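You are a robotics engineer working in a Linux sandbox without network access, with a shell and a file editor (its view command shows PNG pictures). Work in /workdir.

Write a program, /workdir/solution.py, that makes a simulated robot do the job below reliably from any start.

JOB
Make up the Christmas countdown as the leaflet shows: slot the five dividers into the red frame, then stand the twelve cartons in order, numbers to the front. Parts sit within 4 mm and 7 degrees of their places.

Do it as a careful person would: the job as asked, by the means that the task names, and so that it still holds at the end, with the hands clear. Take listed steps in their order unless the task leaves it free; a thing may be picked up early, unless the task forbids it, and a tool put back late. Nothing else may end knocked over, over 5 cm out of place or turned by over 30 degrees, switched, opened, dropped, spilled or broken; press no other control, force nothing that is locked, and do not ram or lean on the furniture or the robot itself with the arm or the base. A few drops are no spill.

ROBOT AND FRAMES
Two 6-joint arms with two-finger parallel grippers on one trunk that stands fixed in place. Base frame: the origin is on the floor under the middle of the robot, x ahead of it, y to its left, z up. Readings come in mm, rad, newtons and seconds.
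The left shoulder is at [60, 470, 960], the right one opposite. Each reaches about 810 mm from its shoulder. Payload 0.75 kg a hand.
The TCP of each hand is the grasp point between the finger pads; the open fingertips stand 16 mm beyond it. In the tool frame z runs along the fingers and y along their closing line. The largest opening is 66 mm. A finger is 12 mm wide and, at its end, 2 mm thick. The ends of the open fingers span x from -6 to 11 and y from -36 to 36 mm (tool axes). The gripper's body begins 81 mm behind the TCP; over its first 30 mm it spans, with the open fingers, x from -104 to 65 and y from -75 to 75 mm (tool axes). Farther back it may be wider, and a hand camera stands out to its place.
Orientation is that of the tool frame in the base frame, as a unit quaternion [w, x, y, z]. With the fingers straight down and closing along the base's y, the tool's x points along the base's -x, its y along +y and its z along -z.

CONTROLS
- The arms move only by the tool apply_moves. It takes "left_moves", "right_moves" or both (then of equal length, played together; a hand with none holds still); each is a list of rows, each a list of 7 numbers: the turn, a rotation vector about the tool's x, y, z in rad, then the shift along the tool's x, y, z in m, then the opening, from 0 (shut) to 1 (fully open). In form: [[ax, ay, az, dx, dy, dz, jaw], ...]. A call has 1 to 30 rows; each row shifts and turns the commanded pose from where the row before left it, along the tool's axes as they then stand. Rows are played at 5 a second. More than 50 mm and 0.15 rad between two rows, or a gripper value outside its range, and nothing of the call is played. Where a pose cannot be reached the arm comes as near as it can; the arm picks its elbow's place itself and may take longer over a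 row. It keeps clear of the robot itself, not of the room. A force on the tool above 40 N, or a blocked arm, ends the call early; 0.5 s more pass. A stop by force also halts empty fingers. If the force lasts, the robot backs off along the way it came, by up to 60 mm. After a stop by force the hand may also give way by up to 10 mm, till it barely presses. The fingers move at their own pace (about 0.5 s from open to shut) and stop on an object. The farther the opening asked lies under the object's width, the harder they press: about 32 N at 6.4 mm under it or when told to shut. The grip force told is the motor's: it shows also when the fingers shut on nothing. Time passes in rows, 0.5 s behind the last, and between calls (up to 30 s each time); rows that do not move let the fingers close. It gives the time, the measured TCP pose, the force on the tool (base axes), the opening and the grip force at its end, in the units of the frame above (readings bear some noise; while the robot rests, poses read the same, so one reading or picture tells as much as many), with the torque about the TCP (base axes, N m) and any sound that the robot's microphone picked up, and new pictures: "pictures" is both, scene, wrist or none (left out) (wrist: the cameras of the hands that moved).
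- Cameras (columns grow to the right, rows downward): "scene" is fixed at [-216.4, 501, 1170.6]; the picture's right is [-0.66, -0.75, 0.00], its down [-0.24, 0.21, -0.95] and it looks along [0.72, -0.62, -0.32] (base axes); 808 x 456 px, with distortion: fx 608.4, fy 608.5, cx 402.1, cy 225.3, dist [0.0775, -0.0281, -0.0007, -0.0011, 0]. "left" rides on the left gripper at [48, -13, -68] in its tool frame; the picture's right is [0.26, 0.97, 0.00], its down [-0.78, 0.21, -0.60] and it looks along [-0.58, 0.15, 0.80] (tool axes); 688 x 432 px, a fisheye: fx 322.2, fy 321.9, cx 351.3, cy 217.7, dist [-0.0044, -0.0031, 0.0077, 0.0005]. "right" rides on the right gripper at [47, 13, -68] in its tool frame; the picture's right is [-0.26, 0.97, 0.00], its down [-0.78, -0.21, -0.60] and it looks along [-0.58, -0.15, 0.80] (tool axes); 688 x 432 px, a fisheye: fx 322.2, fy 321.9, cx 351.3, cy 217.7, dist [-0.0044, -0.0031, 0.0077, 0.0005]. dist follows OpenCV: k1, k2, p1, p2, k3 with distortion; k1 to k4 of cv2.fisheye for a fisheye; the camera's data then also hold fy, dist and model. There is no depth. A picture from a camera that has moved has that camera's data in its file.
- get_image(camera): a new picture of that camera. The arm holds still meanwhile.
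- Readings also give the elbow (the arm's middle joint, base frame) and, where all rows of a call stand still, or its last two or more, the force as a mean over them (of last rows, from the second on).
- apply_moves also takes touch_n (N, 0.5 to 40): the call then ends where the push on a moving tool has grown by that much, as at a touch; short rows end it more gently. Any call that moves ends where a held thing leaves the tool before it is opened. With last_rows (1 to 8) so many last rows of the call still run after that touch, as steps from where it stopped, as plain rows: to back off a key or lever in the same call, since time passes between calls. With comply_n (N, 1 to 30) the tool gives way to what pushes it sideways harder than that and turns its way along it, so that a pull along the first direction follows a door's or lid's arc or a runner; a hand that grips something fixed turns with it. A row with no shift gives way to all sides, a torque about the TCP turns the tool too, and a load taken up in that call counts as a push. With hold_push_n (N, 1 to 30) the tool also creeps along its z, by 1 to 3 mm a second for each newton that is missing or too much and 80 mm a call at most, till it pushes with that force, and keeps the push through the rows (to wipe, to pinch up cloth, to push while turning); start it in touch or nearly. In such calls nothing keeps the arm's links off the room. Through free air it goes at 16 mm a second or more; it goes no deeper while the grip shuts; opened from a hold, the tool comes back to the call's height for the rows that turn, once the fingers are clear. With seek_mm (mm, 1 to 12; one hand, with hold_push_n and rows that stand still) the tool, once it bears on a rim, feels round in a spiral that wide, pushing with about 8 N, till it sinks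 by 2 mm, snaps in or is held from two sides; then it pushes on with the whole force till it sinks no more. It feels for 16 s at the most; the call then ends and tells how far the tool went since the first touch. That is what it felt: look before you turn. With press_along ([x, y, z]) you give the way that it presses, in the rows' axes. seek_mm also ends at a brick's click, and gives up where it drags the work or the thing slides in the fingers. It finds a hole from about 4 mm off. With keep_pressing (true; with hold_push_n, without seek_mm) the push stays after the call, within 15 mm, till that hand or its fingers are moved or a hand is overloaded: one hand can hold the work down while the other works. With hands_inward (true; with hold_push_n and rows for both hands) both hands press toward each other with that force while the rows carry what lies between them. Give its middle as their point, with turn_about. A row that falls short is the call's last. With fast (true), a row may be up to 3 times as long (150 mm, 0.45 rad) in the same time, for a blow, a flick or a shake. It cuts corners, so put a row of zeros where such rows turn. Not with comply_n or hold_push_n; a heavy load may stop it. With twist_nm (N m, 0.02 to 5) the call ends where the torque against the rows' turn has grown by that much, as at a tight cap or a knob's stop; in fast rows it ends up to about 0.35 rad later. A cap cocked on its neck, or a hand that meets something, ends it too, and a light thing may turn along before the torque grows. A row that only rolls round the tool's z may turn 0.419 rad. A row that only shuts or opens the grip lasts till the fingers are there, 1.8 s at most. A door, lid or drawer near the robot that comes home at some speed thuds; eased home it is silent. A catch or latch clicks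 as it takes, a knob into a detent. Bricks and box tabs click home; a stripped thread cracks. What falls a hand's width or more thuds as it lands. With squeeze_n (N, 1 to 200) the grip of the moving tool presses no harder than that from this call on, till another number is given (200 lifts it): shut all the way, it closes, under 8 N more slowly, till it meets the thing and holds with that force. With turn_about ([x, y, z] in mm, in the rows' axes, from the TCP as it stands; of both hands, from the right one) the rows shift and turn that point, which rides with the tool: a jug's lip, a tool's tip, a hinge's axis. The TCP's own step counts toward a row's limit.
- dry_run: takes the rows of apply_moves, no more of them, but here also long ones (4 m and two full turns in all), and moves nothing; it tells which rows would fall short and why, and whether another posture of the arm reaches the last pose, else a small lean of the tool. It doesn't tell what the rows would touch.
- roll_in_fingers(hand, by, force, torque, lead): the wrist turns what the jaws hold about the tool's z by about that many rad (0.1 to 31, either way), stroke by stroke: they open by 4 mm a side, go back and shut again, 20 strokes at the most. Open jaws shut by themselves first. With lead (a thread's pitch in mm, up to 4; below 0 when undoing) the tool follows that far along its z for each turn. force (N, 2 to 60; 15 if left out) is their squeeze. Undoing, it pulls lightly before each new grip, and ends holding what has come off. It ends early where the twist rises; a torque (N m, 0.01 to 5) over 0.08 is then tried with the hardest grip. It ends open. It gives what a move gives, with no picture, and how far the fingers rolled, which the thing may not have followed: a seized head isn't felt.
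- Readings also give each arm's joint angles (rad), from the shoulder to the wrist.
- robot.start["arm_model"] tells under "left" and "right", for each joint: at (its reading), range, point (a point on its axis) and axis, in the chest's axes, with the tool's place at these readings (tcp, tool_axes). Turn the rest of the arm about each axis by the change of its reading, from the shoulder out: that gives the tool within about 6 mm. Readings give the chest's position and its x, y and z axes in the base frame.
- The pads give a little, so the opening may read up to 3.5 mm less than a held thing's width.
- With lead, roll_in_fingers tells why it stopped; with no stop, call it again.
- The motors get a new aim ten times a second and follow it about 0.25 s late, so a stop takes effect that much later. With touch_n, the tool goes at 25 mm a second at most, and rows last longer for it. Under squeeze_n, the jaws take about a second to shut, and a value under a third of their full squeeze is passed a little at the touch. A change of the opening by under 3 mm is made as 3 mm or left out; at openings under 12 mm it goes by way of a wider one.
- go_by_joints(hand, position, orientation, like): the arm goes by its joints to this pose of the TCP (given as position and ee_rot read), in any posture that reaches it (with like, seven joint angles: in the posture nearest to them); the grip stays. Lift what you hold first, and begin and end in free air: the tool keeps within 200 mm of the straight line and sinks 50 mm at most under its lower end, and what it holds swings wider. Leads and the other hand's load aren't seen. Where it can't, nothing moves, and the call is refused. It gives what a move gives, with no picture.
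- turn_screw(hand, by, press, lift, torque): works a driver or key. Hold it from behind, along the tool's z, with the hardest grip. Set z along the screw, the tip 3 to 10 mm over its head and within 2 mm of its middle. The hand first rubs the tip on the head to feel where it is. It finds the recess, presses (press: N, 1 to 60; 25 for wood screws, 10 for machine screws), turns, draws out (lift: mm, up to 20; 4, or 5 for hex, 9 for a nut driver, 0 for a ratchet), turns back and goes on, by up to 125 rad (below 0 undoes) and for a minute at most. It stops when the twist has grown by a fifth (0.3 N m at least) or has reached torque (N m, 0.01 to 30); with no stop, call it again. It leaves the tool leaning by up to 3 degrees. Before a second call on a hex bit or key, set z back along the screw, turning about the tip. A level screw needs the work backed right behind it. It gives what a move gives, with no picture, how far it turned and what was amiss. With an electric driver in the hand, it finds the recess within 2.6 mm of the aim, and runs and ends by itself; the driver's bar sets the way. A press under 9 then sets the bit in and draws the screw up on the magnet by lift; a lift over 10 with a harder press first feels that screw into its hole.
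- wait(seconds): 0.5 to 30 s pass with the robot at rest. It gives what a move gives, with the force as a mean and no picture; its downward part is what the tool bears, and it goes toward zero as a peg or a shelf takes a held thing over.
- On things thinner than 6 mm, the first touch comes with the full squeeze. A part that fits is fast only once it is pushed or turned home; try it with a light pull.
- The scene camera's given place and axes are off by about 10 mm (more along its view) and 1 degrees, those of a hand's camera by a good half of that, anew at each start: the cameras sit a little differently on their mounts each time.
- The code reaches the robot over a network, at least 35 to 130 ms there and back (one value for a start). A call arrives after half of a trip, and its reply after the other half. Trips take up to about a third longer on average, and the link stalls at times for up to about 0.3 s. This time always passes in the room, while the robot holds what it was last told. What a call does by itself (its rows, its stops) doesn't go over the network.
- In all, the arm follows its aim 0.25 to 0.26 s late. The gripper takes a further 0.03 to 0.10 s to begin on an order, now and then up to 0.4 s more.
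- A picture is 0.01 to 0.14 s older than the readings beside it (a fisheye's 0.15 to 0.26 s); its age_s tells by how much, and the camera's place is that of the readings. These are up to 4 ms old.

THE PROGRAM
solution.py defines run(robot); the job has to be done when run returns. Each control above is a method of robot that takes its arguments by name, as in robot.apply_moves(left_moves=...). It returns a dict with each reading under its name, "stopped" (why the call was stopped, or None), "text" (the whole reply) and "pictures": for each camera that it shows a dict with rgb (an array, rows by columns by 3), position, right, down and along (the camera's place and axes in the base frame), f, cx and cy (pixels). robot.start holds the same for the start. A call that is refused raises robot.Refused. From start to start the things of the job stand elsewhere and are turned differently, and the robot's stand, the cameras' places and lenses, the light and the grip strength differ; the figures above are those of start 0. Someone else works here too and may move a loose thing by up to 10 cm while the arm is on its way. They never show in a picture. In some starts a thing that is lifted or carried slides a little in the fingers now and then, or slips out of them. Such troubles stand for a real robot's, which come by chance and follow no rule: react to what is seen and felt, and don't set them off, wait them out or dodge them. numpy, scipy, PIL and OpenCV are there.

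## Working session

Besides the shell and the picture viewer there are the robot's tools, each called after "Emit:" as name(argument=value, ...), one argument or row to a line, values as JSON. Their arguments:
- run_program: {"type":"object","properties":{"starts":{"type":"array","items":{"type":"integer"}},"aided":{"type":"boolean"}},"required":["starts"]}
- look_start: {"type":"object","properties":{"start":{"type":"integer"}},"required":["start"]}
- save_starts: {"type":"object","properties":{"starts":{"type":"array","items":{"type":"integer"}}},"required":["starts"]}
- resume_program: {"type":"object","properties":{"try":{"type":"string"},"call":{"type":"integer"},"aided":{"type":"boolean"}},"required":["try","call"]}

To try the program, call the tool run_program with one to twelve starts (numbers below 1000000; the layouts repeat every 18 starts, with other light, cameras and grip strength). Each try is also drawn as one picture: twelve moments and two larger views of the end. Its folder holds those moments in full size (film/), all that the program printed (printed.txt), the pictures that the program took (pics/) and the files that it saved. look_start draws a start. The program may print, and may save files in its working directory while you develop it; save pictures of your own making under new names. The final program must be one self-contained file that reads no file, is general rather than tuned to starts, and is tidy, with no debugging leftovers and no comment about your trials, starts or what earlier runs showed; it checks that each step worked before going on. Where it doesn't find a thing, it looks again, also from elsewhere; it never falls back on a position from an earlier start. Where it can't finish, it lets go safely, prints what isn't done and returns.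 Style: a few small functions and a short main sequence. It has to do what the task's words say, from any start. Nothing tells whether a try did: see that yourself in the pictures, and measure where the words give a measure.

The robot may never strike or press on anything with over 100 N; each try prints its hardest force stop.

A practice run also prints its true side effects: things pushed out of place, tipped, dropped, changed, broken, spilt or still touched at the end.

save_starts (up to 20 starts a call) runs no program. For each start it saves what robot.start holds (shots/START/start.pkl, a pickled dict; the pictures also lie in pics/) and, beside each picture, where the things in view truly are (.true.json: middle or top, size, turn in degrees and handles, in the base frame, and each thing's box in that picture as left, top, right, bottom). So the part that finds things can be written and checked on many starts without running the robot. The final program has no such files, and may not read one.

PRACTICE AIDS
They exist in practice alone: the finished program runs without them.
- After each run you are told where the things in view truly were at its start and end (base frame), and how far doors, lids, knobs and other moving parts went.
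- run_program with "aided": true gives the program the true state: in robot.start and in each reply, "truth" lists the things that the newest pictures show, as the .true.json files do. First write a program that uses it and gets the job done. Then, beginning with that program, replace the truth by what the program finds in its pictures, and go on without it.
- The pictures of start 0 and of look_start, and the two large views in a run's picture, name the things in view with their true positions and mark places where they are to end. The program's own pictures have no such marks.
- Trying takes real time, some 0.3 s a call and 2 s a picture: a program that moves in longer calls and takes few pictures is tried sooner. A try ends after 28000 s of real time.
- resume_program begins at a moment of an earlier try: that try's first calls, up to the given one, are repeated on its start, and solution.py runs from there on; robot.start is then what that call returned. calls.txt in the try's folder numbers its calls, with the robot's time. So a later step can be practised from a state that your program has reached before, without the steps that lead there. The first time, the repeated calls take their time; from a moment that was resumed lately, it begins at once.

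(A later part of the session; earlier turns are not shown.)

Emit:
run_program(
  starts=[205,206,207,208,209,210,211,212,213,214,215,216],
)

```text
start 205: the program ran to its end; ended at 1148 s after 685 calls; force stops 0; side effects: none; picture: runs/021_start205/film.png
truly, at the start (base frame, mm): long divider middle [433.0, 80.0, 759.0], turned -90.0 degrees; long divider middle [378.0, 80.0, 759.0], turned -90.0 degrees; short divider middle [443.0, 305.0, 759.0], turned -90.0 degrees; short divider middle [383.0, 305.0, 759.0], turned -90.0 degrees; short divider middle [423.0, -145.0, 759.0], turned -90.0 degrees; red favor carton middle [623.0, -220.0, 775.0], turned -85.0 degrees; cream favor carton middle [538.0, 230.0, 775.0], turned -98.0 degrees; green favor carton middle [538.0, -145.0, 775.0], turned -78.0 degrees; pink favor carton middle [611.0, 300.0, 775.0], turned -149.0 degrees; teal favor carton middle [623.0, -70.0, 775.0], turned -81.0 degrees; gold favor carton middle [553.0, 393.0, 775.0], turned 89.0 degrees; white favor carton middle [623.0, 230.0, 775.0], turned -85.0 degrees; blue favor carton middle [538.0, -220.0, 775.0], turned -98.0 degrees; orange favor carton middle [541.0, 291.0, 775.0], turned 24.0 degrees; purple favor carton middle [542.0, -51.0, 775.0], turned 67.0 degrees; brown favor carton middle [623.0, 380.0, 775.0], turned -81.0 degrees
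truly, at the end (base frame, mm): long divider middle [585.0, 81.0, 762.0], turned -90.0 degrees; long divider middle [543.0, 82.0, 762.0], turned -90.0 degrees; short divider middle [564.0, 81.0, 762.0], turned 0.0 degrees; short divider middle [564.0, 123.0, 762.0], turned 0.0 degrees; short divider middle [564.0, 40.0, 762.0], turned 0.0 degrees; red favor carton middle [607.0, 143.0, 778.0], turned -90.0 degrees; cream favor carton middle [606.0, 101.0, 778.0], turned -90.0 degrees; green favor carton middle [606.0, 60.0, 778.0], turned -90.0 degrees; pink favor carton middle [606.0, 17.0, 778.0], turned 90.0 degrees; teal favor carton middle [563.0, 144.0, 778.0], turned -90.0 degrees; gold favor carton middle [563.0, 102.0, 778.0], turned 90.0 degrees; white favor carton middle [563.0, 60.0, 778.0], turned -90.0 degrees; blue favor carton middle [563.0, 17.0, 778.0], turned -90.0 degrees; orange favor carton middle [523.0, 145.0, 778.0], turned 90.0 degrees; purple favor carton middle [523.0, 103.0, 778.0], turned 90.0 degrees; brown favor carton middle [523.0, 62.0, 778.0], turned -90.0 degrees
Starting over: carton 3 (green) is not where it was
real 1076 cpu 79 calls 685 sim 1148.0

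start 206: the program ran to its end; ended at 1019 s after 587 calls; force stops 0; side effects: none; picture: runs/021_start206/film.png
truly, at the start (base frame, mm): long divider middle [383.0, -20.0, 759.0], turned -90.0 degrees; long divider middle [328.0, -20.0, 759.0], turned -90.0 degrees; short divider middle [393.0, 205.0, 759.0], turned -90.0 degrees; short divider middle [333.0, 205.0, 759.0], turned -90.0 degrees; short divider middle [373.0, -245.0, 759.0], turned -90.0 degrees; red favor carton middle [573.0, -320.0, 775.0], turned -85.0 degrees; cream favor carton middle [488.0, 130.0, 775.0], turned -98.0 degrees; green favor carton middle [470.0, -253.0, 775.0], turned 32.0 degrees; pink favor carton middle [573.0, 205.0, 775.0], turned -94.0 degrees; teal favor carton middle [573.0, -170.0, 775.0], turned -81.0 degrees; gold favor carton middle [488.0, 280.0, 775.0], turned -104.0 degrees; white favor carton middle [573.0, 130.0, 775.0], turned -85.0 degrees; blue favor carton middle [488.0, -320.0, 775.0], turned -98.0 degrees; orange favor carton middle [471.0, 210.0, 775.0], turned 53.0 degrees; purple favor carton middle [483.0, -151.0, 775.0], turned -117.0 degrees; brown favor carton middle [573.0, 280.0, 775.0], turned -81.0 degrees
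truly, at the end (base frame, mm): long divider middle [534.0, -19.0, 762.0], turned -90.0 degrees; long divider middle [492.0, -19.0, 762.0], turned -90.0 degrees; short divider middle [513.0, -19.0, 762.0], turned 0.0 degrees; short divider middle [513.0, 23.0, 762.0], turned 180.0 degrees; short divider middle [512.0, -61.0, 762.0], turned 0.0 degrees; red favor carton middle [554.0, 43.0, 778.0], turned -90.0 degrees; cream favor carton middle [554.0, 2.0, 778.0], turned -90.0 degrees; green favor carton middle [554.0, -40.0, 778.0], turned -90.0 degrees; pink favor carton middle [556.0, -81.0, 778.0], turned -90.0 degrees; teal favor carton middle [513.0, 43.0, 778.0], turned -90.0 degrees; gold favor carton middle [513.0, 1.0, 778.0], turned -90.0 degrees; white favor carton middle [511.0, -40.0, 778.0], turned -90.0 degrees; blue favor carton middle [514.0, -82.0, 778.0], turned 90.0 degrees; orange favor carton middle [471.0, 43.0, 778.0], turned 90.0 degrees; purple favor carton middle [471.0, 3.0, 778.0], turned -90.0 degrees; brown favor carton middle [470.0, -39.0, 778.0], turned -90.0 degrees
real 979 cpu 61 calls 587 sim 1019.0

start 207: the program ran to its end; ended at 1012 s after 603 calls; force stops 0; side effects: none; picture: runs/021_start207/film.png
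truly, at the start (base frame, mm): long divider middle [383.0, 80.0, 759.0], turned -90.0 degrees; long divider middle [328.0, 80.0, 759.0], turned -90.0 degrees; short divider middle [393.0, 305.0, 759.0], turned -90.0 degrees; short divider middle [333.0, 305.0, 759.0], turned -90.0 degrees; short divider middle [373.0, -145.0, 759.0], turned -90.0 degrees; red favor carton middle [573.0, -220.0, 775.0], turned -85.0 degrees; cream favor carton middle [488.0, 230.0, 775.0], turned -98.0 degrees; green favor carton middle [507.0, -133.0, 775.0], turned -43.0 degrees; pink favor carton middle [573.0, 305.0, 775.0], turned -94.0 degrees; teal favor carton middle [583.0, -80.0, 775.0], turned -63.0 degrees; gold favor carton middle [508.0, 389.0, 775.0], turned -132.0 degrees; white favor carton middle [573.0, 230.0, 775.0], turned -85.0 degrees; blue favor carton middle [488.0, -220.0, 775.0], turned -98.0 degrees; orange favor carton middle [488.0, 305.0, 775.0], turned -78.0 degrees; purple favor carton middle [488.0, -70.0, 775.0], turned -94.0 degrees; brown favor carton middle [590.0, 371.0, 775.0], turned 60.0 degrees
truly, at the end (base frame, mm): long divider middle [534.0, 80.0, 762.0], turned -90.0 degrees; long divider middle [492.0, 80.0, 762.0], turned -90.0 degrees; short divider middle [513.0, 80.0, 762.0], turned 0.0 degrees; short divider middle [513.0, 121.0, 762.0], turned 0.0 degrees; short divider middle [513.0, 38.0, 762.0], turned 0.0 degrees; red favor carton middle [554.0, 143.0, 778.0], turned -90.0 degrees; cream favor carton middle [554.0, 100.0, 778.0], turned -90.0 degrees; green favor carton middle [554.0, 60.0, 778.0], turned -90.0 degrees; pink favor carton middle [554.0, 18.0, 778.0], turned -90.0 degrees; teal favor carton middle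 [513.0, 141.0, 778.0], turned -90.0 degrees; gold favor carton middle [514.0, 99.0, 778.0], turned -90.0 degrees; white favor carton middle [512.0, 59.0, 778.0], turned -89.0 degrees; blue favor carton middle [513.0, 18.0, 778.0], turned -90.0 degrees; orange favor carton middle [470.0, 143.0, 778.0], turned -90.0 degrees; purple favor carton middle [469.0, 101.0, 778.0], turned -90.0 degrees; brown favor carton middle [470.0, 60.0, 778.0], turned 90.0 degrees
Starting over: carton 12 (grey) is not where it was
real 976 cpu 65 calls 603 sim 1011.5

start 208: the program ran to its end; ended at 954 s after 559 calls; force stops 0; side effects: none; picture: runs/021_start208/film.png
truly, at the start (base frame, mm): long divider middle [333.0, -20.0, 759.0], turned -90.0 degrees; long divider middle [278.0, -20.0, 759.0], turned -90.0 degrees; short divider middle [343.0, 205.0, 759.0], turned -90.0 degrees; short divider middle [283.0, 205.0, 759.0], turned -90.0 degrees; short divider middle [323.0, -245.0, 759.0], turned -90.0 degrees; red favor carton middle [511.0, -334.0, 775.0], turned 111.0 degrees; cream favor carton middle [447.0, 125.0, 775.0], turned 163.0 degrees; green favor carton middle [438.0, -245.0, 775.0], turned -78.0 degrees; pink favor carton middle [504.0, 196.0, 775.0], turned -68.0 degrees; teal favor carton middle [523.0, -170.0, 775.0], turned -81.0 degrees; gold favor carton middle [438.0, 280.0, 775.0], turned -104.0 degrees; white favor carton middle [523.0, 130.0, 775.0], turned -85.0 degrees; blue favor carton middle [438.0, -320.0, 775.0], turned -98.0 degrees; orange favor carton middle [438.0, 205.0, 775.0], turned -78.0 degrees; purple favor carton middle [438.0, -170.0, 775.0], turned -94.0 degrees; brown favor carton middle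 [523.0, 280.0, 775.0], turned -81.0 degrees
truly, at the end (base frame, mm): long divider middle [485.0, -19.0, 762.0], turned -90.0 degrees; long divider middle [443.0, -19.0, 762.0], turned -90.0 degrees; short divider middle [464.0, -20.0, 762.0], turned 0.0 degrees; short divider middle [464.0, 23.0, 762.0], turned -180.0 degrees; short divider middle [464.0, -62.0, 762.0], turned 0.0 degrees; red favor carton middle [504.0, 43.0, 778.0], turned -90.0 degrees; cream favor carton middle [505.0, 0.0, 778.0], turned 90.0 degrees; green favor carton middle [506.0, -41.0, 778.0], turned 90.0 degrees; pink favor carton middle [505.0, -83.0, 778.0], turned -90.0 degrees; teal favor carton middle [463.0, 44.0, 778.0], turned -90.0 degrees; gold favor carton middle [463.0, 0.0, 778.0], turned -90.0 degrees; white favor carton middle [464.0, -42.0, 778.0], turned -90.0 degrees; blue favor carton middle [463.0, -82.0, 778.0], turned 90.0 degrees; orange favor carton middle [421.0, 43.0, 778.0], turned -90.0 degrees; purple favor carton middle [422.0, 2.0, 778.0], turned 91.0 degrees; brown favor carton middle [421.0, -41.0, 778.0], turned -90.0 degrees
real 930 cpu 57 calls 559 sim 953.8

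start 209: the program ran to its end; ended at 1013 s after 589 calls; force stops 0; side effects: none; picture: runs/021_start209/film.png
truly, at the start (base frame, mm): long divider middle [333.0, -20.0, 759.0], turned -90.0 degrees; long divider middle [278.0, -20.0, 759.0], turned -90.0 degrees; short divider middle [343.0, 205.0, 759.0], turned -90.0 degrees; short divider middle [283.0, 205.0, 759.0], turned -90.0 degrees; short divider middle [323.0, -245.0, 759.0], turned -90.0 degrees; red favor carton middle [543.0, -305.0, 775.0], turned 64.0 degrees; cream favor carton middle [438.0, 130.0, 775.0], turned -98.0 degrees; green favor carton middle [438.0, -245.0, 775.0], turned -78.0 degrees; pink favor carton middle [523.0, 205.0, 775.0], turned -94.0 degrees; teal favor carton middle [538.0, -171.0, 775.0], turned 17.0 degrees; gold favor carton middle [438.0, 280.0, 775.0], turned -104.0 degrees; white favor carton middle [540.0, 145.0, 775.0], turned 104.0 degrees; blue favor carton middle [447.0, -314.0, 775.0], turned -44.0 degrees; orange favor carton middle [438.0, 205.0, 775.0], turned -78.0 degrees; purple favor carton middle [447.0, -180.0, 775.0], turned 13.0 degrees; brown favor carton middle [523.0, 280.0, 775.0], turned -81.0 degrees
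truly, at the end (base frame, mm): long divider middle [484.0, -20.0, 762.0], turned -91.0 degrees; long divider middle [442.0, -19.0, 762.0], turned -90.0 degrees; short divider middle [463.0, -19.0, 762.0], turned -1.0 degrees; short divider middle [464.0, 22.0, 762.0], turned 179.0 degrees; short divider middle [463.0, -61.0, 762.0], turned -1.0 degrees; red favor carton middle [507.0, 43.0, 778.0], turned 90.0 degrees; cream favor carton middle [504.0, 2.0, 778.0], turned -91.0 degrees; green favor carton middle [505.0, -39.0, 778.0], turned 90.0 degrees; pink favor carton middle [504.0, -82.0, 778.0], turned -90.0 degrees; teal favor carton middle [464.0, 45.0, 778.0], turned 90.0 degrees; gold favor carton middle [463.0, 3.0, 778.0], turned -90.0 degrees; white favor carton middle [463.0, -39.0, 778.0], turned 90.0 degrees; blue favor carton middle [464.0, -81.0, 778.0], turned 89.0 degrees; orange favor carton middle [421.0, 44.0, 778.0], turned -91.0 degrees; purple favor carton middle [422.0, 1.0, 778.0], turned 90.0 degrees; brown favor carton middle [421.0, -39.0, 778.0], turned -91.0 degrees
real 1008 cpu 67 calls 589 sim 1012.6

start 210: the program ran to its end; ended at 1246 s after 733 calls; force stops 0; side effects: none; picture: runs/021_start210/film.png
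truly, at the start (base frame, mm): long divider middle [333.0, 80.0, 759.0], turned -90.0 degrees; long divider middle [278.0, 80.0, 759.0], turned -90.0 degrees; short divider middle [343.0, 305.0, 759.0], turned -90.0 degrees; short divider middle [283.0, 305.0, 759.0], turned -90.0 degrees; short divider middle [323.0, -145.0, 759.0], turned -90.0 degrees; red favor carton middle [523.0, -220.0, 775.0], turned -85.0 degrees; cream favor carton middle [438.0, 230.0, 775.0], turned -98.0 degrees; green favor carton middle [438.0, -145.0, 775.0], turned -78.0 degrees; pink favor carton middle [523.0, 305.0, 775.0], turned -94.0 degrees; teal favor carton middle [523.0, -70.0, 775.0], turned -81.0 degrees; gold favor carton middle [438.0, 380.0, 775.0], turned -104.0 degrees; white favor carton middle [523.0, 230.0, 775.0], turned -85.0 degrees; blue favor carton middle [438.0, -220.0, 775.0], turned -98.0 degrees; orange favor carton middle [423.0, 311.0, 775.0], turned 68.0 degrees; purple favor carton middle [438.0, -70.0, 775.0], turned -94.0 degrees; brown favor carton middle [523.0, 380.0, 775.0], turned -81.0 degrees
truly, at the end (base frame, mm): long divider middle [484.0, 81.0, 762.0], turned -89.0 degrees; long divider middle [442.0, 80.0, 762.0], turned -90.0 degrees; short divider middle [463.0, 81.0, 762.0], turned 0.0 degrees; short divider middle [463.0, 123.0, 762.0], turned -180.0 degrees; short divider middle [464.0, 38.0, 762.0], turned 0.0 degrees; red favor carton middle [505.0, 143.0, 778.0], turned 90.0 degrees; cream favor carton middle [506.0, 102.0, 778.0], turned -90.0 degrees; green favor carton middle [505.0, 59.0, 778.0], turned -90.0 degrees; pink favor carton middle [506.0, 17.0, 778.0], turned -90.0 degrees; teal favor carton middle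 [463.0, 143.0, 778.0], turned -89.0 degrees; gold favor carton middle [462.0, 101.0, 778.0], turned -90.0 degrees; white favor carton middle [464.0, 58.0, 778.0], turned -89.0 degrees; blue favor carton middle [463.0, 17.0, 778.0], turned 91.0 degrees; orange favor carton middle [421.0, 143.0, 778.0], turned 90.0 degrees; purple favor carton middle [420.0, 101.0, 778.0], turned -89.0 degrees; brown favor carton middle [421.0, 59.0, 778.0], turned -90.0 degrees
Starting over: carton 4 (pink) is not seen
real 1177 cpu 108 calls 733 sim 1245.7

start 211: the program ran to its end; ended at 885 s after 458 calls; force stops 0; side effects: day pink is still touched; day pink does not stay where it was left; picture: runs/021_start211/film.png
truly, at the start (base frame, mm): long divider middle [333.0, -70.0, 759.0], turned -90.0 degrees; long divider middle [278.0, -70.0, 759.0], turned -90.0 degrees; short divider middle [343.0, 155.0, 759.0], turned -90.0 degrees; short divider middle [283.0, 155.0, 759.0], turned -90.0 degrees; short divider middle [323.0, -295.0, 759.0], turned -90.0 degrees; red favor carton middle [523.0, -370.0, 775.0], turned -85.0 degrees; cream favor carton middle [438.0, 80.0, 775.0], turned -98.0 degrees; green favor carton middle [438.0, -295.0, 775.0], turned -78.0 degrees; pink favor carton middle [523.0, 155.0, 775.0], turned -94.0 degrees; teal favor carton middle [523.0, -220.0, 775.0], turned -81.0 degrees; gold favor carton middle [422.0, 230.0, 775.0], turned -162.0 degrees; white favor carton middle [523.0, 80.0, 775.0], turned -85.0 degrees; blue favor carton middle [438.0, -370.0, 775.0], turned -98.0 degrees; orange favor carton middle [438.0, 155.0, 775.0], turned -78.0 degrees; purple favor carton middle [418.0, -205.0,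 775.0], turned 50.0 degrees; brown favor carton middle [523.0, 230.0, 775.0], turned -81.0 degrees
truly, at the end (base frame, mm): long divider middle [485.0, -70.0, 762.0], turned -90.0 degrees; long divider middle [443.0, -69.0, 762.0], turned -90.0 degrees; short divider middle [465.0, -27.0, 762.0], turned 0.0 degrees; short divider middle [464.0, -70.0, 762.0], turned 180.0 degrees; short divider middle [464.0, -112.0, 762.0], turned 180.0 degrees; red favor carton middle [505.0, -7.0, 778.0], turned -90.0 degrees; cream favor carton middle [505.0, -49.0, 778.0], turned -90.0 degrees; green favor carton middle [505.0, -92.0, 778.0], turned -90.0 degrees; pink favor carton middle [348.0, -5.0, 844.0], turned -91.0 degrees; teal favor carton middle [523.0, -220.0, 775.0], turned -81.0 degrees; gold favor carton middle [423.0, 230.0, 775.0], turned -162.0 degrees; white favor carton middle [523.0, 80.0, 775.0], turned -85.0 degrees; blue favor carton middle [438.0, -370.0, 775.0], turned -98.0 degrees; orange favor carton middle [439.0, 155.0, 775.0], turned -78.0 degrees; purple favor carton middle [418.0, -205.0, 775.0], turned 50.0 degrees; brown favor carton middle [524.0, 230.0, 775.0], turned -81.0 degrees
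Starting over: the frame is not where it was
Starting over: the frame is not seen
Starting over: the frame is not seen
Starting over: the frame is not seen
Starting over: the frame is not seen
Starting over: the frame is not seen
Starting over: the frame is not seen
Giving up, as the step 'install' does not succeed. Not in place: carton 4 (pink), carton 5 (teal), carton 6 (gold), carton 7 (white), carton 8 (blue), carton 9 (orange), carton 10 (purple), carton 11 (brown), carton 12 (grey)
Starting over: the frame is not where it was
Starting over: the frame is not where it was
Starting over: the frame is not where it was
Starting over: the frame is not where it was
Starting over: the frame is not where it was
Starting over: the frame is not where it was
Starting over: the frame is not where it was
real 943 cpu 132 calls 458 sim 885.0

start 212: the program ran to its end; ended at 1034 s after 635 calls; force stops 0; side effects: none; picture: runs/021_start212/film.png
truly, at the start (base frame, mm): long divider middle [433.0, 30.0, 759.0], turned -90.0 degrees; long divider middle [378.0, 30.0, 759.0], turned -90.0 degrees; short divider middle [443.0, 255.0, 759.0], turned -90.0 degrees; short divider middle [383.0, 255.0, 759.0], turned -90.0 degrees; short divider middle [423.0, -195.0, 759.0], turned -90.0 degrees; red favor carton middle [623.0, -270.0, 775.0], turned -85.0 degrees; cream favor carton middle [538.0, 180.0, 775.0], turned -98.0 degrees; green favor carton middle [538.0, -195.0, 775.0], turned -78.0 degrees; pink favor carton middle [623.0, 255.0, 775.0], turned -94.0 degrees; teal favor carton middle [623.0, -120.0, 775.0], turned -81.0 degrees; gold favor carton middle [538.0, 330.0, 775.0], turned -104.0 degrees; white favor carton middle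 [623.0, 180.0, 775.0], turned -85.0 degrees; blue favor carton middle [538.0, -270.0, 775.0], turned -98.0 degrees; orange favor carton middle [546.0, 241.0, 775.0], turned -121.0 degrees; purple favor carton middle [538.0, -120.0, 775.0], turned -94.0 degrees; brown favor carton middle [623.0, 330.0, 775.0], turned -81.0 degrees
truly, at the end (base frame, mm): long divider middle [586.0, 30.0, 762.0], turned -90.0 degrees; long divider middle [544.0, 30.0, 762.0], turned -90.0 degrees; short divider middle [565.0, 30.0, 762.0], turned 0.0 degrees; short divider middle [565.0, 72.0, 762.0], turned 0.0 degrees; short divider middle [565.0, -12.0, 762.0], turned 0.0 degrees; red favor carton middle [605.0, 93.0, 778.0], turned -90.0 degrees; cream favor carton middle [605.0, 52.0, 778.0], turned -90.0 degrees; green favor carton middle [606.0, 10.0, 778.0], turned -90.0 degrees; pink favor carton middle [605.0, -33.0, 778.0], turned -90.0 degrees; teal favor carton middle [565.0, 92.0, 778.0], turned -90.0 degrees; gold favor carton middle [565.0, 50.0, 778.0], turned 89.0 degrees; white favor carton middle [565.0, 9.0, 778.0], turned -90.0 degrees; blue favor carton middle [563.0, -33.0, 778.0], turned -91.0 degrees; orange favor carton middle [521.0, 93.0, 778.0], turned 90.0 degrees; purple favor carton middle [521.0, 51.0, 778.0], turned -90.0 degrees; brown favor carton middle [521.0, 9.0, 778.0], turned -91.0 degrees
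real 1043 cpu 62 calls 635 sim 1034.4

start 213: the program ran to its end; ended at 1051 s after 619 calls; force stops 0; side effects: none; picture: runs/021_start213/film.png
truly, at the start (base frame, mm): long divider middle [383.0, -70.0, 759.0], turned -90.0 degrees; long divider middle [328.0, -70.0, 759.0], turned -90.0 degrees; short divider middle [393.0, 155.0, 759.0], turned -90.0 degrees; short divider middle [333.0, 155.0, 759.0], turned -90.0 degrees; short divider middle [373.0, -295.0, 759.0], turned -90.0 degrees; red favor carton middle [573.0, -370.0, 775.0], turned -85.0 degrees; cream favor carton middle [488.0, 80.0, 775.0], turned -98.0 degrees; green favor carton middle [488.0, -295.0, 775.0], turned -78.0 degrees; pink favor carton middle [573.0, 155.0, 775.0], turned -94.0 degrees; teal favor carton middle [573.0, -220.0, 775.0], turned -81.0 degrees; gold favor carton middle [488.0, 230.0, 775.0], turned -104.0 degrees; white favor carton middle [583.0, 97.0, 775.0], turned -42.0 degrees; blue favor carton middle [488.0, -370.0, 775.0], turned -98.0 degrees; orange favor carton middle [488.0, 155.0, 775.0], turned -78.0 degrees; purple favor carton middle [488.0, -220.0, 775.0], turned -94.0 degrees; brown favor carton middle [581.0, 242.0, 775.0], turned -49.0 degrees
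truly, at the end (base frame, mm): long divider middle [534.0, -70.0, 762.0], turned -90.0 degrees; long divider middle [492.0, -70.0, 762.0], turned 90.0 degrees; short divider middle [513.0, -28.0, 762.0], turned 0.0 degrees; short divider middle [513.0, -70.0, 762.0], turned 180.0 degrees; short divider middle [513.0, -112.0, 762.0], turned 0.0 degrees; red favor carton middle [554.0, -8.0, 778.0], turned -90.0 degrees; cream favor carton middle [554.0, -49.0, 778.0], turned -90.0 degrees; green favor carton middle [554.0, -91.0, 778.0], turned 90.0 degrees; pink favor carton middle [554.0, -132.0, 778.0], turned -90.0 degrees; teal favor carton middle [512.0, -7.0, 778.0], turned -90.0 degrees; gold favor carton middle [512.0, -49.0, 778.0], turned -90.0 degrees; white favor carton middle [512.0, -90.0, 778.0], turned -90.0 degrees; blue favor carton middle [512.0, -132.0, 778.0], turned 90.0 degrees; orange favor carton middle [471.0, -7.0, 778.0], turned -90.0 degrees; purple favor carton middle [470.0, -48.0, 778.0], turned 90.0 degrees; brown favor carton middle [470.0, -90.0, 778.0], turned -90.0 degrees
real 1003 cpu 63 calls 619 sim 1051.0

start 214: the program ran to its end; ended at 990 s after 612 calls; force stops 0; side effects: none; picture: runs/021_start214/film.png
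truly, at the start (base frame, mm): long divider middle [383.0, 30.0, 759.0], turned -90.0 degrees; long divider middle [328.0, 30.0, 759.0], turned -90.0 degrees; short divider middle [393.0, 255.0, 759.0], turned -90.0 degrees; short divider middle [333.0, 255.0, 759.0], turned -90.0 degrees; short divider middle [373.0, -195.0, 759.0], turned -90.0 degrees; red favor carton middle [573.0, -270.0, 775.0], turned -85.0 degrees; cream favor carton middle [488.0, 180.0, 775.0], turned -98.0 degrees; green favor carton middle [488.0, -195.0, 775.0], turned -78.0 degrees; pink favor carton middle [573.0, 255.0, 775.0], turned -94.0 degrees; teal favor carton middle [573.0, -120.0, 775.0], turned -81.0 degrees; gold favor carton middle [504.0, 337.0, 775.0], turned 67.0 degrees; white favor carton middle [573.0, 180.0, 775.0], turned -85.0 degrees; blue favor carton middle [487.0, -283.0, 775.0], turned 175.0 degrees; orange favor carton middle [488.0, 255.0, 775.0], turned -78.0 degrees; purple favor carton middle [488.0, -120.0, 775.0], turned -94.0 degrees; brown favor carton middle [573.0, 330.0, 775.0], turned -81.0 degrees
truly, at the end (base frame, mm): long divider middle [535.0, 31.0, 762.0], turned -90.0 degrees; long divider middle [493.0, 31.0, 762.0], turned -90.0 degrees; short divider middle [514.0, 73.0, 762.0], turned 0.0 degrees; short divider middle [514.0, 31.0, 762.0], turned 0.0 degrees; short divider middle [514.0, -11.0, 762.0], turned 0.0 degrees; red favor carton middle [556.0, 94.0, 778.0], turned -90.0 degrees; cream favor carton middle [555.0, 51.0, 778.0], turned -90.0 degrees; green favor carton middle [555.0, 10.0, 778.0], turned -90.0 degrees; pink favor carton middle [556.0, -32.0, 778.0], turned -90.0 degrees; teal favor carton middle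 [515.0, 93.0, 778.0], turned -90.0 degrees; gold favor carton middle [512.0, 53.0, 778.0], turned 90.0 degrees; white favor carton middle [513.0, 11.0, 778.0], turned -90.0 degrees; blue favor carton middle [513.0, -31.0, 778.0], turned 91.0 degrees; orange favor carton middle [471.0, 95.0, 778.0], turned -90.0 degrees; purple favor carton middle [471.0, 52.0, 778.0], turned -89.0 degrees; brown favor carton middle [471.0, 10.0, 778.0], turned -90.0 degrees
real 983 cpu 65 calls 612 sim 990.4

start 215: the program ran to its end; ended at 1175 s after 712 calls; force stops 0; side effects: none; picture: runs/021_start215/film.png
truly, at the start (base frame, mm): long divider middle [433.0, 30.0, 759.0], turned -90.0 degrees; long divider middle [378.0, 30.0, 759.0], turned -90.0 degrees; short divider middle [443.0, 255.0, 759.0], turned -90.0 degrees; short divider middle [383.0, 255.0, 759.0], turned -90.0 degrees; short divider middle [423.0, -195.0, 759.0], turned -90.0 degrees; red favor carton middle [623.0, -270.0, 775.0], turned -85.0 degrees; cream favor carton middle [518.0, 167.0, 775.0], turned -172.0 degrees; green favor carton middle [538.0, -195.0, 775.0], turned -78.0 degrees; pink favor carton middle [623.0, 255.0, 775.0], turned -94.0 degrees; teal favor carton middle [610.0, -113.0, 775.0], turned 64.0 degrees; gold favor carton middle [538.0, 330.0, 775.0], turned -104.0 degrees; white favor carton middle [623.0, 180.0, 775.0], turned -85.0 degrees; blue favor carton middle [538.0, -270.0, 775.0], turned -98.0 degrees; orange favor carton middle [538.0, 255.0, 775.0], turned -78.0 degrees; purple favor carton middle [538.0, -120.0, 775.0], turned -94.0 degrees; brown favor carton middle [623.0, 330.0, 775.0], turned -81.0 degrees
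truly, at the end (base frame, mm): long divider middle [584.0, 29.0, 762.0], turned -90.0 degrees; long divider middle [543.0, 29.0, 762.0], turned -90.0 degrees; short divider middle [563.0, 30.0, 762.0], turned 0.0 degrees; short divider middle [564.0, 72.0, 762.0], turned 0.0 degrees; short divider middle [563.0, -12.0, 762.0], turned 0.0 degrees; red favor carton middle [606.0, 93.0, 778.0], turned -90.0 degrees; cream favor carton middle [605.0, 51.0, 778.0], turned 90.0 degrees; green favor carton middle [605.0, 10.0, 778.0], turned -90.0 degrees; pink favor carton middle [605.0, -33.0, 778.0], turned -90.0 degrees; teal favor carton middle [563.0, 93.0, 778.0], turned 90.0 degrees; gold favor carton middle [563.0, 50.0, 778.0], turned -89.0 degrees; white favor carton middle [562.0, 10.0, 778.0], turned -91.0 degrees; blue favor carton middle [563.0, -32.0, 778.0], turned -90.0 degrees; orange favor carton middle [522.0, 93.0, 778.0], turned -91.0 degrees; purple favor carton middle [523.0, 52.0, 778.0], turned -90.0 degrees; brown favor carton middle [520.0, 9.0, 778.0], turned -91.0 degrees
Starting over: carton 1 (red) is not where it was
real 1105 cpu 75 calls 712 sim 1175.3

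start 216: the program ran to its end; ended at 1150 s after 656 calls; force stops 0; side effects: none; picture: runs/021_start216/film.png
truly, at the start (base frame, mm): long divider middle [433.0, -20.0, 759.0], turned -90.0 degrees; long divider middle [378.0, -20.0, 759.0], turned -90.0 degrees; short divider middle [443.0, 205.0, 759.0], turned -90.0 degrees; short divider middle [383.0, 205.0, 759.0], turned -90.0 degrees; short divider middle [423.0, -245.0, 759.0], turned -90.0 degrees; red favor carton middle [634.0, -331.0, 775.0], turned 142.0 degrees; cream favor carton middle [549.0, 128.0, 775.0], turned -71.0 degrees; green favor carton middle [538.0, -245.0, 775.0], turned -78.0 degrees; pink favor carton middle [623.0, 205.0, 775.0], turned -94.0 degrees; teal favor carton middle [623.0, -170.0, 775.0], turned -81.0 degrees; gold favor carton middle [538.0, 280.0, 775.0], turned -104.0 degrees; white favor carton middle [623.0, 130.0, 775.0], turned -85.0 degrees; blue favor carton middle [538.0, -320.0, 775.0], turned -98.0 degrees; orange favor carton middle [538.0, 205.0, 775.0], turned -78.0 degrees; purple favor carton middle [538.0, -170.0, 775.0], turned -94.0 degrees; brown favor carton middle [641.0, 266.0, 775.0], turned 25.0 degrees
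truly, at the end (base frame, mm): long divider middle [586.0, -19.0, 762.0], turned -90.0 degrees; long divider middle [544.0, -19.0, 762.0], turned -90.0 degrees; short divider middle [565.0, -19.0, 762.0], turned 0.0 degrees; short divider middle [565.0, 23.0, 762.0], turned 0.0 degrees; short divider middle [565.0, -61.0, 762.0], turned 0.0 degrees; red favor carton middle [606.0, 43.0, 778.0], turned -89.0 degrees; cream favor carton middle [606.0, 1.0, 778.0], turned -90.0 degrees; green favor carton middle [607.0, -41.0, 778.0], turned -90.0 degrees; pink favor carton middle [606.0, -82.0, 778.0], turned -89.0 degrees; teal favor carton middle [566.0, 43.0, 778.0], turned -90.0 degrees; gold favor carton middle [564.0, 2.0, 778.0], turned -90.0 degrees; white favor carton middle [565.0, -41.0, 778.0], turned -90.0 degrees; blue favor carton middle [565.0, -82.0, 778.0], turned 91.0 degrees; orange favor carton middle [521.0, 43.0, 778.0], turned -89.0 degrees; purple favor carton middle [521.0, 0.0, 778.0], turned -90.0 degrees; brown favor carton middle [522.0, -40.0, 778.0], turned -90.0 degrees
real 1095 cpu 69 calls 656 sim 1149.9
```

```bash
cd /workdir; ls runs | tail -20; cat dev/main.py | sed -n 1,420p
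```

```text
020_start106
020_start109
020_start110
020_start111
020_start116
020_start118
020_start17
020_start7
021_start205
021_start206
021_start207
021_start208
021_start209
021_start210
021_start211
021_start212
021_start213
021_start214
021_start215
021_start216
"""Make up the Christmas countdown: five dividers into the red frame, then twelve cartons in order.

Poses are 4x4 matrices in millimetres. The kit's axes have their origin on the mat under the middle
of the frame, x away from the robot and z up. Everything is found by fitting edge models to the
pictures of the hand cameras; the frame is the landmark by which the arms are calibrated.
"""
import collections
import contextlib
import functools
import itertools

import cv2
import numpy as np
from numpy.linalg import inv, norm, solve
from scipy.linalg import block_diag
from scipy.ndimage import gaussian_filter1d
from scipy.optimize import linear_sum_assignment
from scipy.spatial import ConvexHull, cKDTree
from scipy.spatial.transform import Rotation

RANDOM = np.random.default_rng(0)


# ---------------------------------------------------------------- poses

def pose(turn=(0, 0, 0), shift=(0, 0, 0)):
    matrix = np.eye(4)
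    matrix[:3, :3] = cv2.Rodrigues(np.array(turn, float))[0]
    matrix[:3, 3] = shift
    return matrix


def step(change):
    """The pose made by a rotation vector and a shift."""
    return pose(change[:3], change[3:])


def gap(start, end):
    """The rotation vector and shift from one pose to another, in the first one's axes."""
    between = inv(start) @ end
    return np.r_[cv2.Rodrigues(between[:3, :3])[0].ravel(), between[:3, 3]]


def carry(place, points):
    return np.asarray(points) @ place[:3, :3].T + place[:3, 3]


def standing(x, y, z=0, yaw=0):
    return pose((0, 0, np.radians(yaw)), (x, y, z))


def raised(place, height):
    return pose(shift=(0, 0, height)) @ place


def spread(tilt, yaw, across, up):
    """A pose's covariance, from its standard deviations in degrees and millimetres."""
    return np.diag(np.r_[np.radians([tilt, tilt, yaw]), across, across, up] ** 2)


def about(point, doubt):
    """A pose's covariance whose turns are about a point, as one about the origin."""
    lever = np.eye(6)
    lever[3:, :3] = np.cross(np.eye(3), point)
    return lever @ doubt @ lever.T


def slopes(function, at):
    """The derivative of a vector function."""
    here = function(at)
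    return np.transpose([(function(at + change) - here) / 1e-4 for change in 1e-4 * np.eye(len(at))])


DOWN = pose((0, np.pi, 0))


# ---------------------------------------------------------------- shapes

class Shape:
    """Points along a body's edges and the convex lumps that it fills. A solid is two matching loops."""

    def __init__(self, solids, lines=(), spacing=2.5, red=False):
        self.solids, self.lumps, self.red = solids, [np.vstack(solid) for solid in solids], red
        self.planes = [np.unique(ConvexHull(lump).equations.round(5), axis=0) for lump in self.lumps]
        lines = list(lines)
        for first, second in solids:
            lines += [*ring(first), *ring(second), *zip(first, second)]
        points, ways = [], []
        for start, end in np.array(lines, float):
            count = max(1, int(norm(end - start) / spacing))
            points += [start + (end - start) * (k + .5) / count for k in range(count)]
            ways += [(end - start) / norm(end - start)] * count
        self.points, self.ways = np.array(points), np.array(ways)

    def joined(self, other, place):
        return Shape(self.solids + [[carry(place, loop) for loop in solid] for solid in other.solids], red=self.red)

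    def blocks(self, place, margin):
        """The planes that bound the lumps when the body is at this place."""
        return [(planes - (0, 0, 0, margin)) @ inv(place) for planes in self.planes]


def ring(loop):
    return zip(loop, np.roll(loop, 1, axis=0))


def loop_at(x, outline):
    return np.array([(x, y, z) for y, z in outline], float)


def plate(outline, half=1.55):
    return loop_at(-half, outline), loop_at(half, outline)


def box(x, y, z):
    return [loop_at(side, [(y[0], z[0]), (y[0], z[1]), (y[1], z[1]), (y[1], z[0])]) for side in x]


def crosswise(solid):
    return [loop[:, [1, 0, 2]] for loop in solid]


def notches(places, rim, root, flare=1.6):
    side = np.array([(1.9 + flare, rim), (1.9, rim + 2.7 * np.sign(root - rim)), (1.9, root)])
    return [corner + (place, 0) for place in places for corner in [*side * (-1, 1), *side[::-1]]]


def frame_shape():
    def walls(half, away, places):
        def outline(end, floor):
            return [(-end, floor), (-end, 29), *notches(places, 29, 16), (end, 29), (end, floor)]
        return [(loop_at(side * away, outline(half, 0)), loop_at(side * (away - 3.1), outline(half - 3.1, 3)))
                for side in (-1, 1)]
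    corners = np.array([(-1, -1, 1), (-1, 1, 1), (1, 1, 1), (1, -1, 1)])
    floor = corners * (64.6, 85.6, 0), corners * (61.5, 82.5, 3)
    return Shape([*walls(85.6, 64.6, (-42, 0, 42)), *map(crosswise, walls(64.6, 85.6, (-21, 21))), floor], red=True)


def divider_shape(half, upper, lower):
    end = np.array([(half, 26), (half, 13.2), (half - 8.2, 13.2), (half - 8.2, 2), (half - 10.2, 0)])
    bottom = notches(lower, 0, 13.2, flare=.5)[::-1]
    return Shape([plate([*notches(upper, 26, 12.5), *end, *bottom, *end[::-1] * (-1, 1)])])


def on_roof(side, down, along):
    """Points on one face of a carton's roof, by their distance from the ridge and from the middle."""
    return np.c_[side * (1.5 + .7625 * down), along, 46 - .647 * down]


def carton_shape():
    body = plate([(1.5, 46), (18, 32), (18, 0), (-18, 0), (-18, 32), (-1.5, 46)], 18)
    turns = np.linspace(0, 2 * np.pi, 24, endpoint=False)
    discs = [line for side in (-1, 1) for line in ring(on_roof(side, 11 + 10.7 * np.cos(turns), 10.7 * np.sin(turns)))]
    return Shape([crosswise(body), box((-1.5, 1.5), (-18, 18), (46, 58))], discs)


@functools.cache
def hand_shape(width):
    """The fingers at an opening, the gripper's body and the two camera housings, in the tool's axes."""
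    tip = np.array([(-.6, 0, 16), (9.3, 0, 16), (9.3, 2, 16), (-.6, 2, 16)])
    root = np.array([(-26, 7, -53), (21.5, 5.5, -40), (20.8, 27.3, -42), (-20, 27, -42)])
    finger = [(tip, root), box((-26, 28.5), (6, 28), (-90, -44))]
    fingers = [[(loop + (0, width / 2, 0)) * (1, side, 1) for loop in solid] for solid in finger for side in (-1, 1)]
    body = [box((-36, 36), (-78, 78), (-110, -72)), box((46, 68), (-28, 28), (-100, -74)),
            box((-116, -60), (-32, 32), (-138, -86))]
    return Shape(fingers + body, spacing=5)


def finger_edges(width):
    """The sharp edges of the fingers, by which a camera learns where it sits."""
    lines = np.array([[(-.6, 0, 16), (-19.5, 5.2, -35.8)], [(-.6, 0, 16), (9.3, 0, 16)],
                      [(9.2, 2.1, 16), (17.9, 21, -27.5)]]) + (0, width / 2, 0)
    return Shape([], [*lines, *lines * (1, -1, 1)], spacing=1.5)


FRAME, CARTON = frame_shape(), carton_shape()
LONG, SHORT = divider_shape(90, (-42, 0, 42), ()), divider_shape(69, (), (-21, 21))
FRAME_HULL = Shape([box((-64.6, 64.6), (-85.6, 85.6), (0, 29))])
STAND = Shape([box((-9.6, -2), (-18, 18), (0, 8.4)), box((2, 9.6), (-18, 18), (0, 8.4))])
FINGERTIP = np.array([4.3, 0, 16])
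RIM, FLOOR, FRAME_AREA = 29, 3, 23000


# ---------------------------------------------------------------- fitting shapes to a picture

# The share of a shape's edges that a picture bears out, its pose, and that pose's covariance.
Fit = collections.namedtuple("Fit", "quality place doubt")


class View:
    """A fisheye picture of an arm, with its camera's pose in the kit's axes and its fingers' opening."""

    def __init__(self, picture, arm):
        self.image = cv2.GaussianBlur(picture["rgb"].astype(np.float32), (0, 0), .6)
        self.focal = np.array([picture["f"], picture["fy"]])
        self.centre = np.array([picture["cx"], picture["cy"]])
        self.lens = np.r_[picture["dist"][::-1], 1]
        self.arm, self.camera, self.width = arm, arm.camera(), arm.width
        self.shows_frame = self.misses_frame = False
        self.grain = 6 * np.median(((self.image[::5, 152:-150] - self.image[::5, 150:-152]) ** 2).sum(2)) + 10

    def pixels(self, points):
        radius = np.hypot(points[..., :1], points[..., 1:2]) + 1e-9
        angle = np.minimum(np.arctan2(radius, points[..., 2:]), 1.5)
        return points[..., :2] * (angle * np.polyval(self.lens, angle ** 2) / radius) * self.focal + self.centre

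    def rays(self, pixels):
        """Directions through pixels, without the lens's slight distortion."""
        flat = (pixels - self.centre) / self.focal
        angle = norm(flat, axis=-1, keepdims=True)
        return np.concatenate([flat * np.sinc(angle / np.pi), np.cos(angle)], axis=-1)

    def inside(self, pixels):
        size = np.array(self.image.shape[1::-1])
        return ((pixels > 3) & (pixels < size - 4)).all(-1) & (norm(pixels - size / 2, axis=-1) < 335)

    def colours(self, pixels, blend=cv2.INTER_CUBIC):
        return cv2.remap(self.image, pixels.astype(np.float32), None, blend, borderMode=cv2.BORDER_REPLICATE)

    @property
    def fingers(self):
        return hand_shape(round(self.width)).blocks(self.arm.fingers, .8)[:4]

    def clear(self):
        """A coarse mask of the pixels that show the table's side of the fingers."""
        rows, columns = self.image.shape[:2]
        pixels = np.stack(np.meshgrid(np.arange(0, columns, 4), np.arange(0, rows, 4)), -1)
        blocked = hidden(200 * self.rays(pixels).reshape(-1, 3), self.fingers).reshape(pixels.shape[:2])
        return cv2.erode((self.inside(pixels) & ~blocked).astype(np.float32), np.ones((3, 3)))


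def hidden(points, blocks):
    """Which points, in a camera's axes, lie behind one of the convex blocks."""
    behind = np.zeros(len(points), bool)
    for planes in blocks:
        rate = planes[:, :3] @ points.T + 1e-9
        crossing = -planes[:, 3:] / rate
        behind |= np.where(rate < 0, crossing, 0).max(0) < np.where(rate < 0, 1, crossing).min(0)
    return behind


def visible_edges(view, shape, place, blocks):
    """Pixels and normals of a shape's visible edges, and how a change of its pose moves them."""
    points = carry(place, shape.points)
    pixels = view.pixels(points)
    slope = np.stack([100 * (view.pixels(points + .01 * axis) - pixels) for axis in place[:3, :3].T], -1)
    along = np.einsum("nij,nj->ni", slope, shape.ways)
    length = norm(along, axis=1)
    keep = np.flatnonzero(view.inside(pixels) & (length * norm(points, axis=1) > .35 * view.focal[0]))
    keep = keep[~hidden(points[keep], blocks + shape.blocks(place, -.25))]
    normals = along[keep, ::-1] * (1, -1) / length[keep, None]
    pull = np.einsum("ni,nij->nj", normals, slope[keep])
    return pixels[keep], normals, np.c_[np.cross(shape.points[keep], pull), pull]


def contrast(view, pixels, normals, offsets):
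    """The relative change of colour across each edge point, at offsets along its normal."""
    offsets = np.r_[2 * offsets[0] - offsets[1], offsets, 2 * offsets[-1] - offsets[-2]]
    spots = pixels[:, None] + offsets[:, None] * normals[:, None]
    along = normals[:, None, ::-1] * (1, -1)
    colour = sum(view.colours(spots + k * along) for k in (-1, 0, 1)) / 3
    change = norm(colour[:, 2:] - colour[:, :-2], axis=2) / (offsets[2] - offsets[0])
    return change / (colour[:, 1:-1].mean(2) + 25)


def search(score, doubt, rounds, tries):
    """The best of random tries that close in on the highest score(tries, round)."""
    best = np.zeros(len(doubt))
    for number in range(rounds):
        batch = RANDOM.multivariate_normal(best, doubt, tries)
        top = batch[np.argsort(-score(batch, number))[:30]]
        best, doubt = top[:5].mean(0), 1.3 * np.cov(top.T)
    return best


def scatter(effect, doubt):
    """By how many pixels a pose's doubt moves the edges."""
    return np.sqrt(((effect @ doubt) * effect).sum() / (len(effect) + 1))


def narrowed(effect, doubt, pixels):
    """A pose's doubt once its edges are known to lie within so many pixels."""
    return inv(inv(doubt) + 6 * effect.T @ effect / ((len(effect) + 1) * pixels ** 2))


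def rough_fit(view, shape, place, doubt, blocks):
    """Move a shape, within its doubt, to where its edges lie on the most contrast."""
    for _ in range(3):
        pixels, normals, effect = visible_edges(view, shape, place, blocks)
        reach = int(min(40, 2.5 * scatter(effect, doubt)))
        if reach < 3 or len(pixels) < 20:
            break
        some = RANDOM.permutation(len(pixels))[:350]
        strength = contrast(view, pixels[some], normals[some], np.arange(-reach - 3., reach + 4))
        strength = strength ** 2 / (strength ** 2 + .06 ** 2)
        strength -= gaussian_filter1d(strength, 6)
        strength[:, [0, -1]] = 0
        blurs, rows = np.geomspace(max(1, reach / 9), .7, 5), np.arange(len(some))

        def score(batch, number):
            columns = np.rint(batch @ effect[some].T + reach + 3).astype(int).clip(0, 2 * reach + 6)
            return gaussian_filter1d(strength, blurs[number])[rows, columns].mean(1)

        place, doubt = place @ step(search(score, doubt, 5, 60 * reach + 200)), narrowed(effect, doubt, reach / 8)
    return place


def red_patch(view):
    """Rays through the clear part of a view, and which of them meet its largest red patch."""
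    hue, saturation, _ = cv2.split(cv2.cvtColor(view.image[::4, ::4], cv2.COLOR_RGB2HSV))
    clear = view.clear() > 0
    red = (abs((hue + 190) % 360 - 180) < 22) & (saturation > .45) & clear
    _, labels, stats, _ = cv2.connectedComponentsWithStats(red.astype(np.uint8))
    largest = labels == np.r_[0, stats[1:, cv2.CC_STAT_AREA]].argmax()
    return view.rays(4 * np.argwhere(clear)[::3, ::-1]), (largest & red)[clear][::3]


def colour_fit(view, place, doubt):
    """Move the frame, within its doubt, till its outline covers the red patch."""
    rays, patch = red_patch(view)

    def score(batch, _):
        return np.array([(hidden(2000 * rays, FRAME_HULL.blocks(place @ step(change), 0)) == patch).mean()
                         - 1e-4 * change @ solve(doubt, change) for change in batch])

    return place @ step(search(score, doubt, 9, 250))


def nearest_edges(view, pixels, normals, reach):
    """How far along its normal each point finds an edge, and how clear that edge is."""
    offsets = np.arange(-reach - .5, reach + .6, .5)
    strength = contrast(view, pixels, normals, offsets)
    before, middle, after = strength[:, :-2], strength[:, 1:-1], strength[:, 2:]
    merit = (middle > before) * (middle >= after) * np.sqrt(middle) * np.exp(-1.4 * (offsets[1:-1] / reach) ** 2)
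    best = np.arange(len(pixels)), merit.argmax(1)
    between = .25 * (before - after)[best] / np.minimum((before - 2 * middle + after)[best], -1e-9)
    found = merit[best] > 0
    return np.where(found, offsets[best[1] + 1] + between, reach), found * np.minimum(middle[best] / .1, 1)


def crowded(pixels, normals):
    """Which edge points have a parallel edge too close by to be told apart."""
    pairs = cKDTree(pixels).query_pairs(6, output_type="ndarray")
    first, second = pairs.T
    apart = abs(((pixels[first] - pixels[second]) * normals[first]).sum(1))
    parallel = abs((normals[first] * normals[second]).sum(1)) > .9
    return np.isin(np.arange(len(pixels)), pairs[parallel & (apart > .5) & (apart < 3)])


def agreement(view, pixels, normals):
    """From 0 to 1, how plainly the picture has an edge of the right direction at each point."""
    across, along = (((view.colours((pixels + way)[None]) - view.colours((pixels - way)[None]))[0] ** 2).sum(1)
                     for way in (normals, normals[:, ::-1] * (1, -1)))
    return ((across - 2 * along) / (across + along + view.grain)).clip(0)


def fine_fit(view, shape, place, guess, doubt, blocks):
    """Settle a roughly placed shape on the nearest edges."""
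    for reach in (3, 2, 1.5):
        pixels, normals, effect = visible_edges(view, shape, place, blocks)
        if len(pixels) < 20:
            return Fit(0, guess, doubt)
        offsets, clarity = nearest_edges(view, pixels, normals, reach)
        plain = np.where(crowded(pixels, normals), .15, 1)
        trust = clarity * plain * min(1, 300 / len(pixels))
        change, moved = np.zeros(6), gap(guess, place)
        for _ in range(5):
            weighted = effect.T * trust / (1 + (3 * (offsets - effect @ change) / reach) ** 2)
            left = inv(weighted @ effect + inv(doubt))
            change = left @ (weighted @ offsets - solve(doubt, moved))
        place = place @ step(change)
    met = agreement(view, pixels + normals * offsets[:, None], normals) * (abs(offsets - effect @ change) < .8)
    ways = effect[:, 3:] / norm(effect[:, 3:], axis=1, keepdims=True)
    weighted = ways.T * plain
    expected, shown, unit = weighted @ ways, weighted * met @ ways, np.eye(3)
    weakest = np.linalg.eigvals(solve(expected + 6 * unit, shown + 3 * unit)).real.min()
    quality = min(np.trace(solve(expected + unit, shown)) / 3, 2 * weakest)
    DEV["drawn"] = DEV.get("drawn", {}); DEV["drawn"][quality] = ((pixels + normals * (effect @ change)[:, None]).astype(np.float32), met.astype(np.float16)), met @ plain / (plain.sum() + 5)  #dev
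    return Fit(quality, place, left)


def is_vague(doubt):
    return np.trace(doubt[3:, 3:]) > 100


def best_of(fits):
    return max(fits, key=lambda found: found.quality)


def fit(view, shape, guess, doubt, blocks):
    """Fit a shape's pose in the camera's axes: the best of up to three tries."""
    fits, effect = [], visible_edges(view, shape, guess, blocks)[2]
    for _ in range(3):
        place, left = guess, doubt
        if shape.red and is_vague(doubt):
            place, left = colour_fit(view, guess, doubt), narrowed(effect, doubt, 3)
        fits.append(fine_fit(view, shape, rough_fit(view, shape, place, left, blocks), guess, doubt, blocks))
        if fits[-1].quality > .6 or scatter(effect, doubt) < 1.2:
            break
    record(view, fits)  #dev
    return best_of(fits)


# ---------------------------------------------------------------- finding things

CELL = 2
GROUND = np.stack(np.meshgrid(np.arange(-300, 180, CELL), np.arange(-470, 470, CELL), 0, indexing="ij"),
                  -1)[:, :, 0].astype(np.float32)


def level_edges(views, height):
    """Where the views agree on a level edge at this height: complex numbers of twice its direction."""
    total, weights = 0, .02
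    for view in views:
        points = carry(inv(view.camera).astype(np.float32), GROUND + np.float32([0, 0, height]))
        pixels = view.pixels(points).astype(np.float32)
        weight = cv2.remap(view.clear(), pixels / 4, None, cv2.INTER_NEAREST) * (200 / norm(points, axis=2)) ** 4
        colour = np.log(view.colours(pixels, cv2.INTER_LINEAR) + 25)
        way = cv2.Sobel(colour, -1, 1, 0) - 1j * cv2.Sobel(colour, -1, 0, 1)
        total = total + weight * (way ** 2).sum(2) / ((abs(way) ** 2).sum(2) + .3)
```

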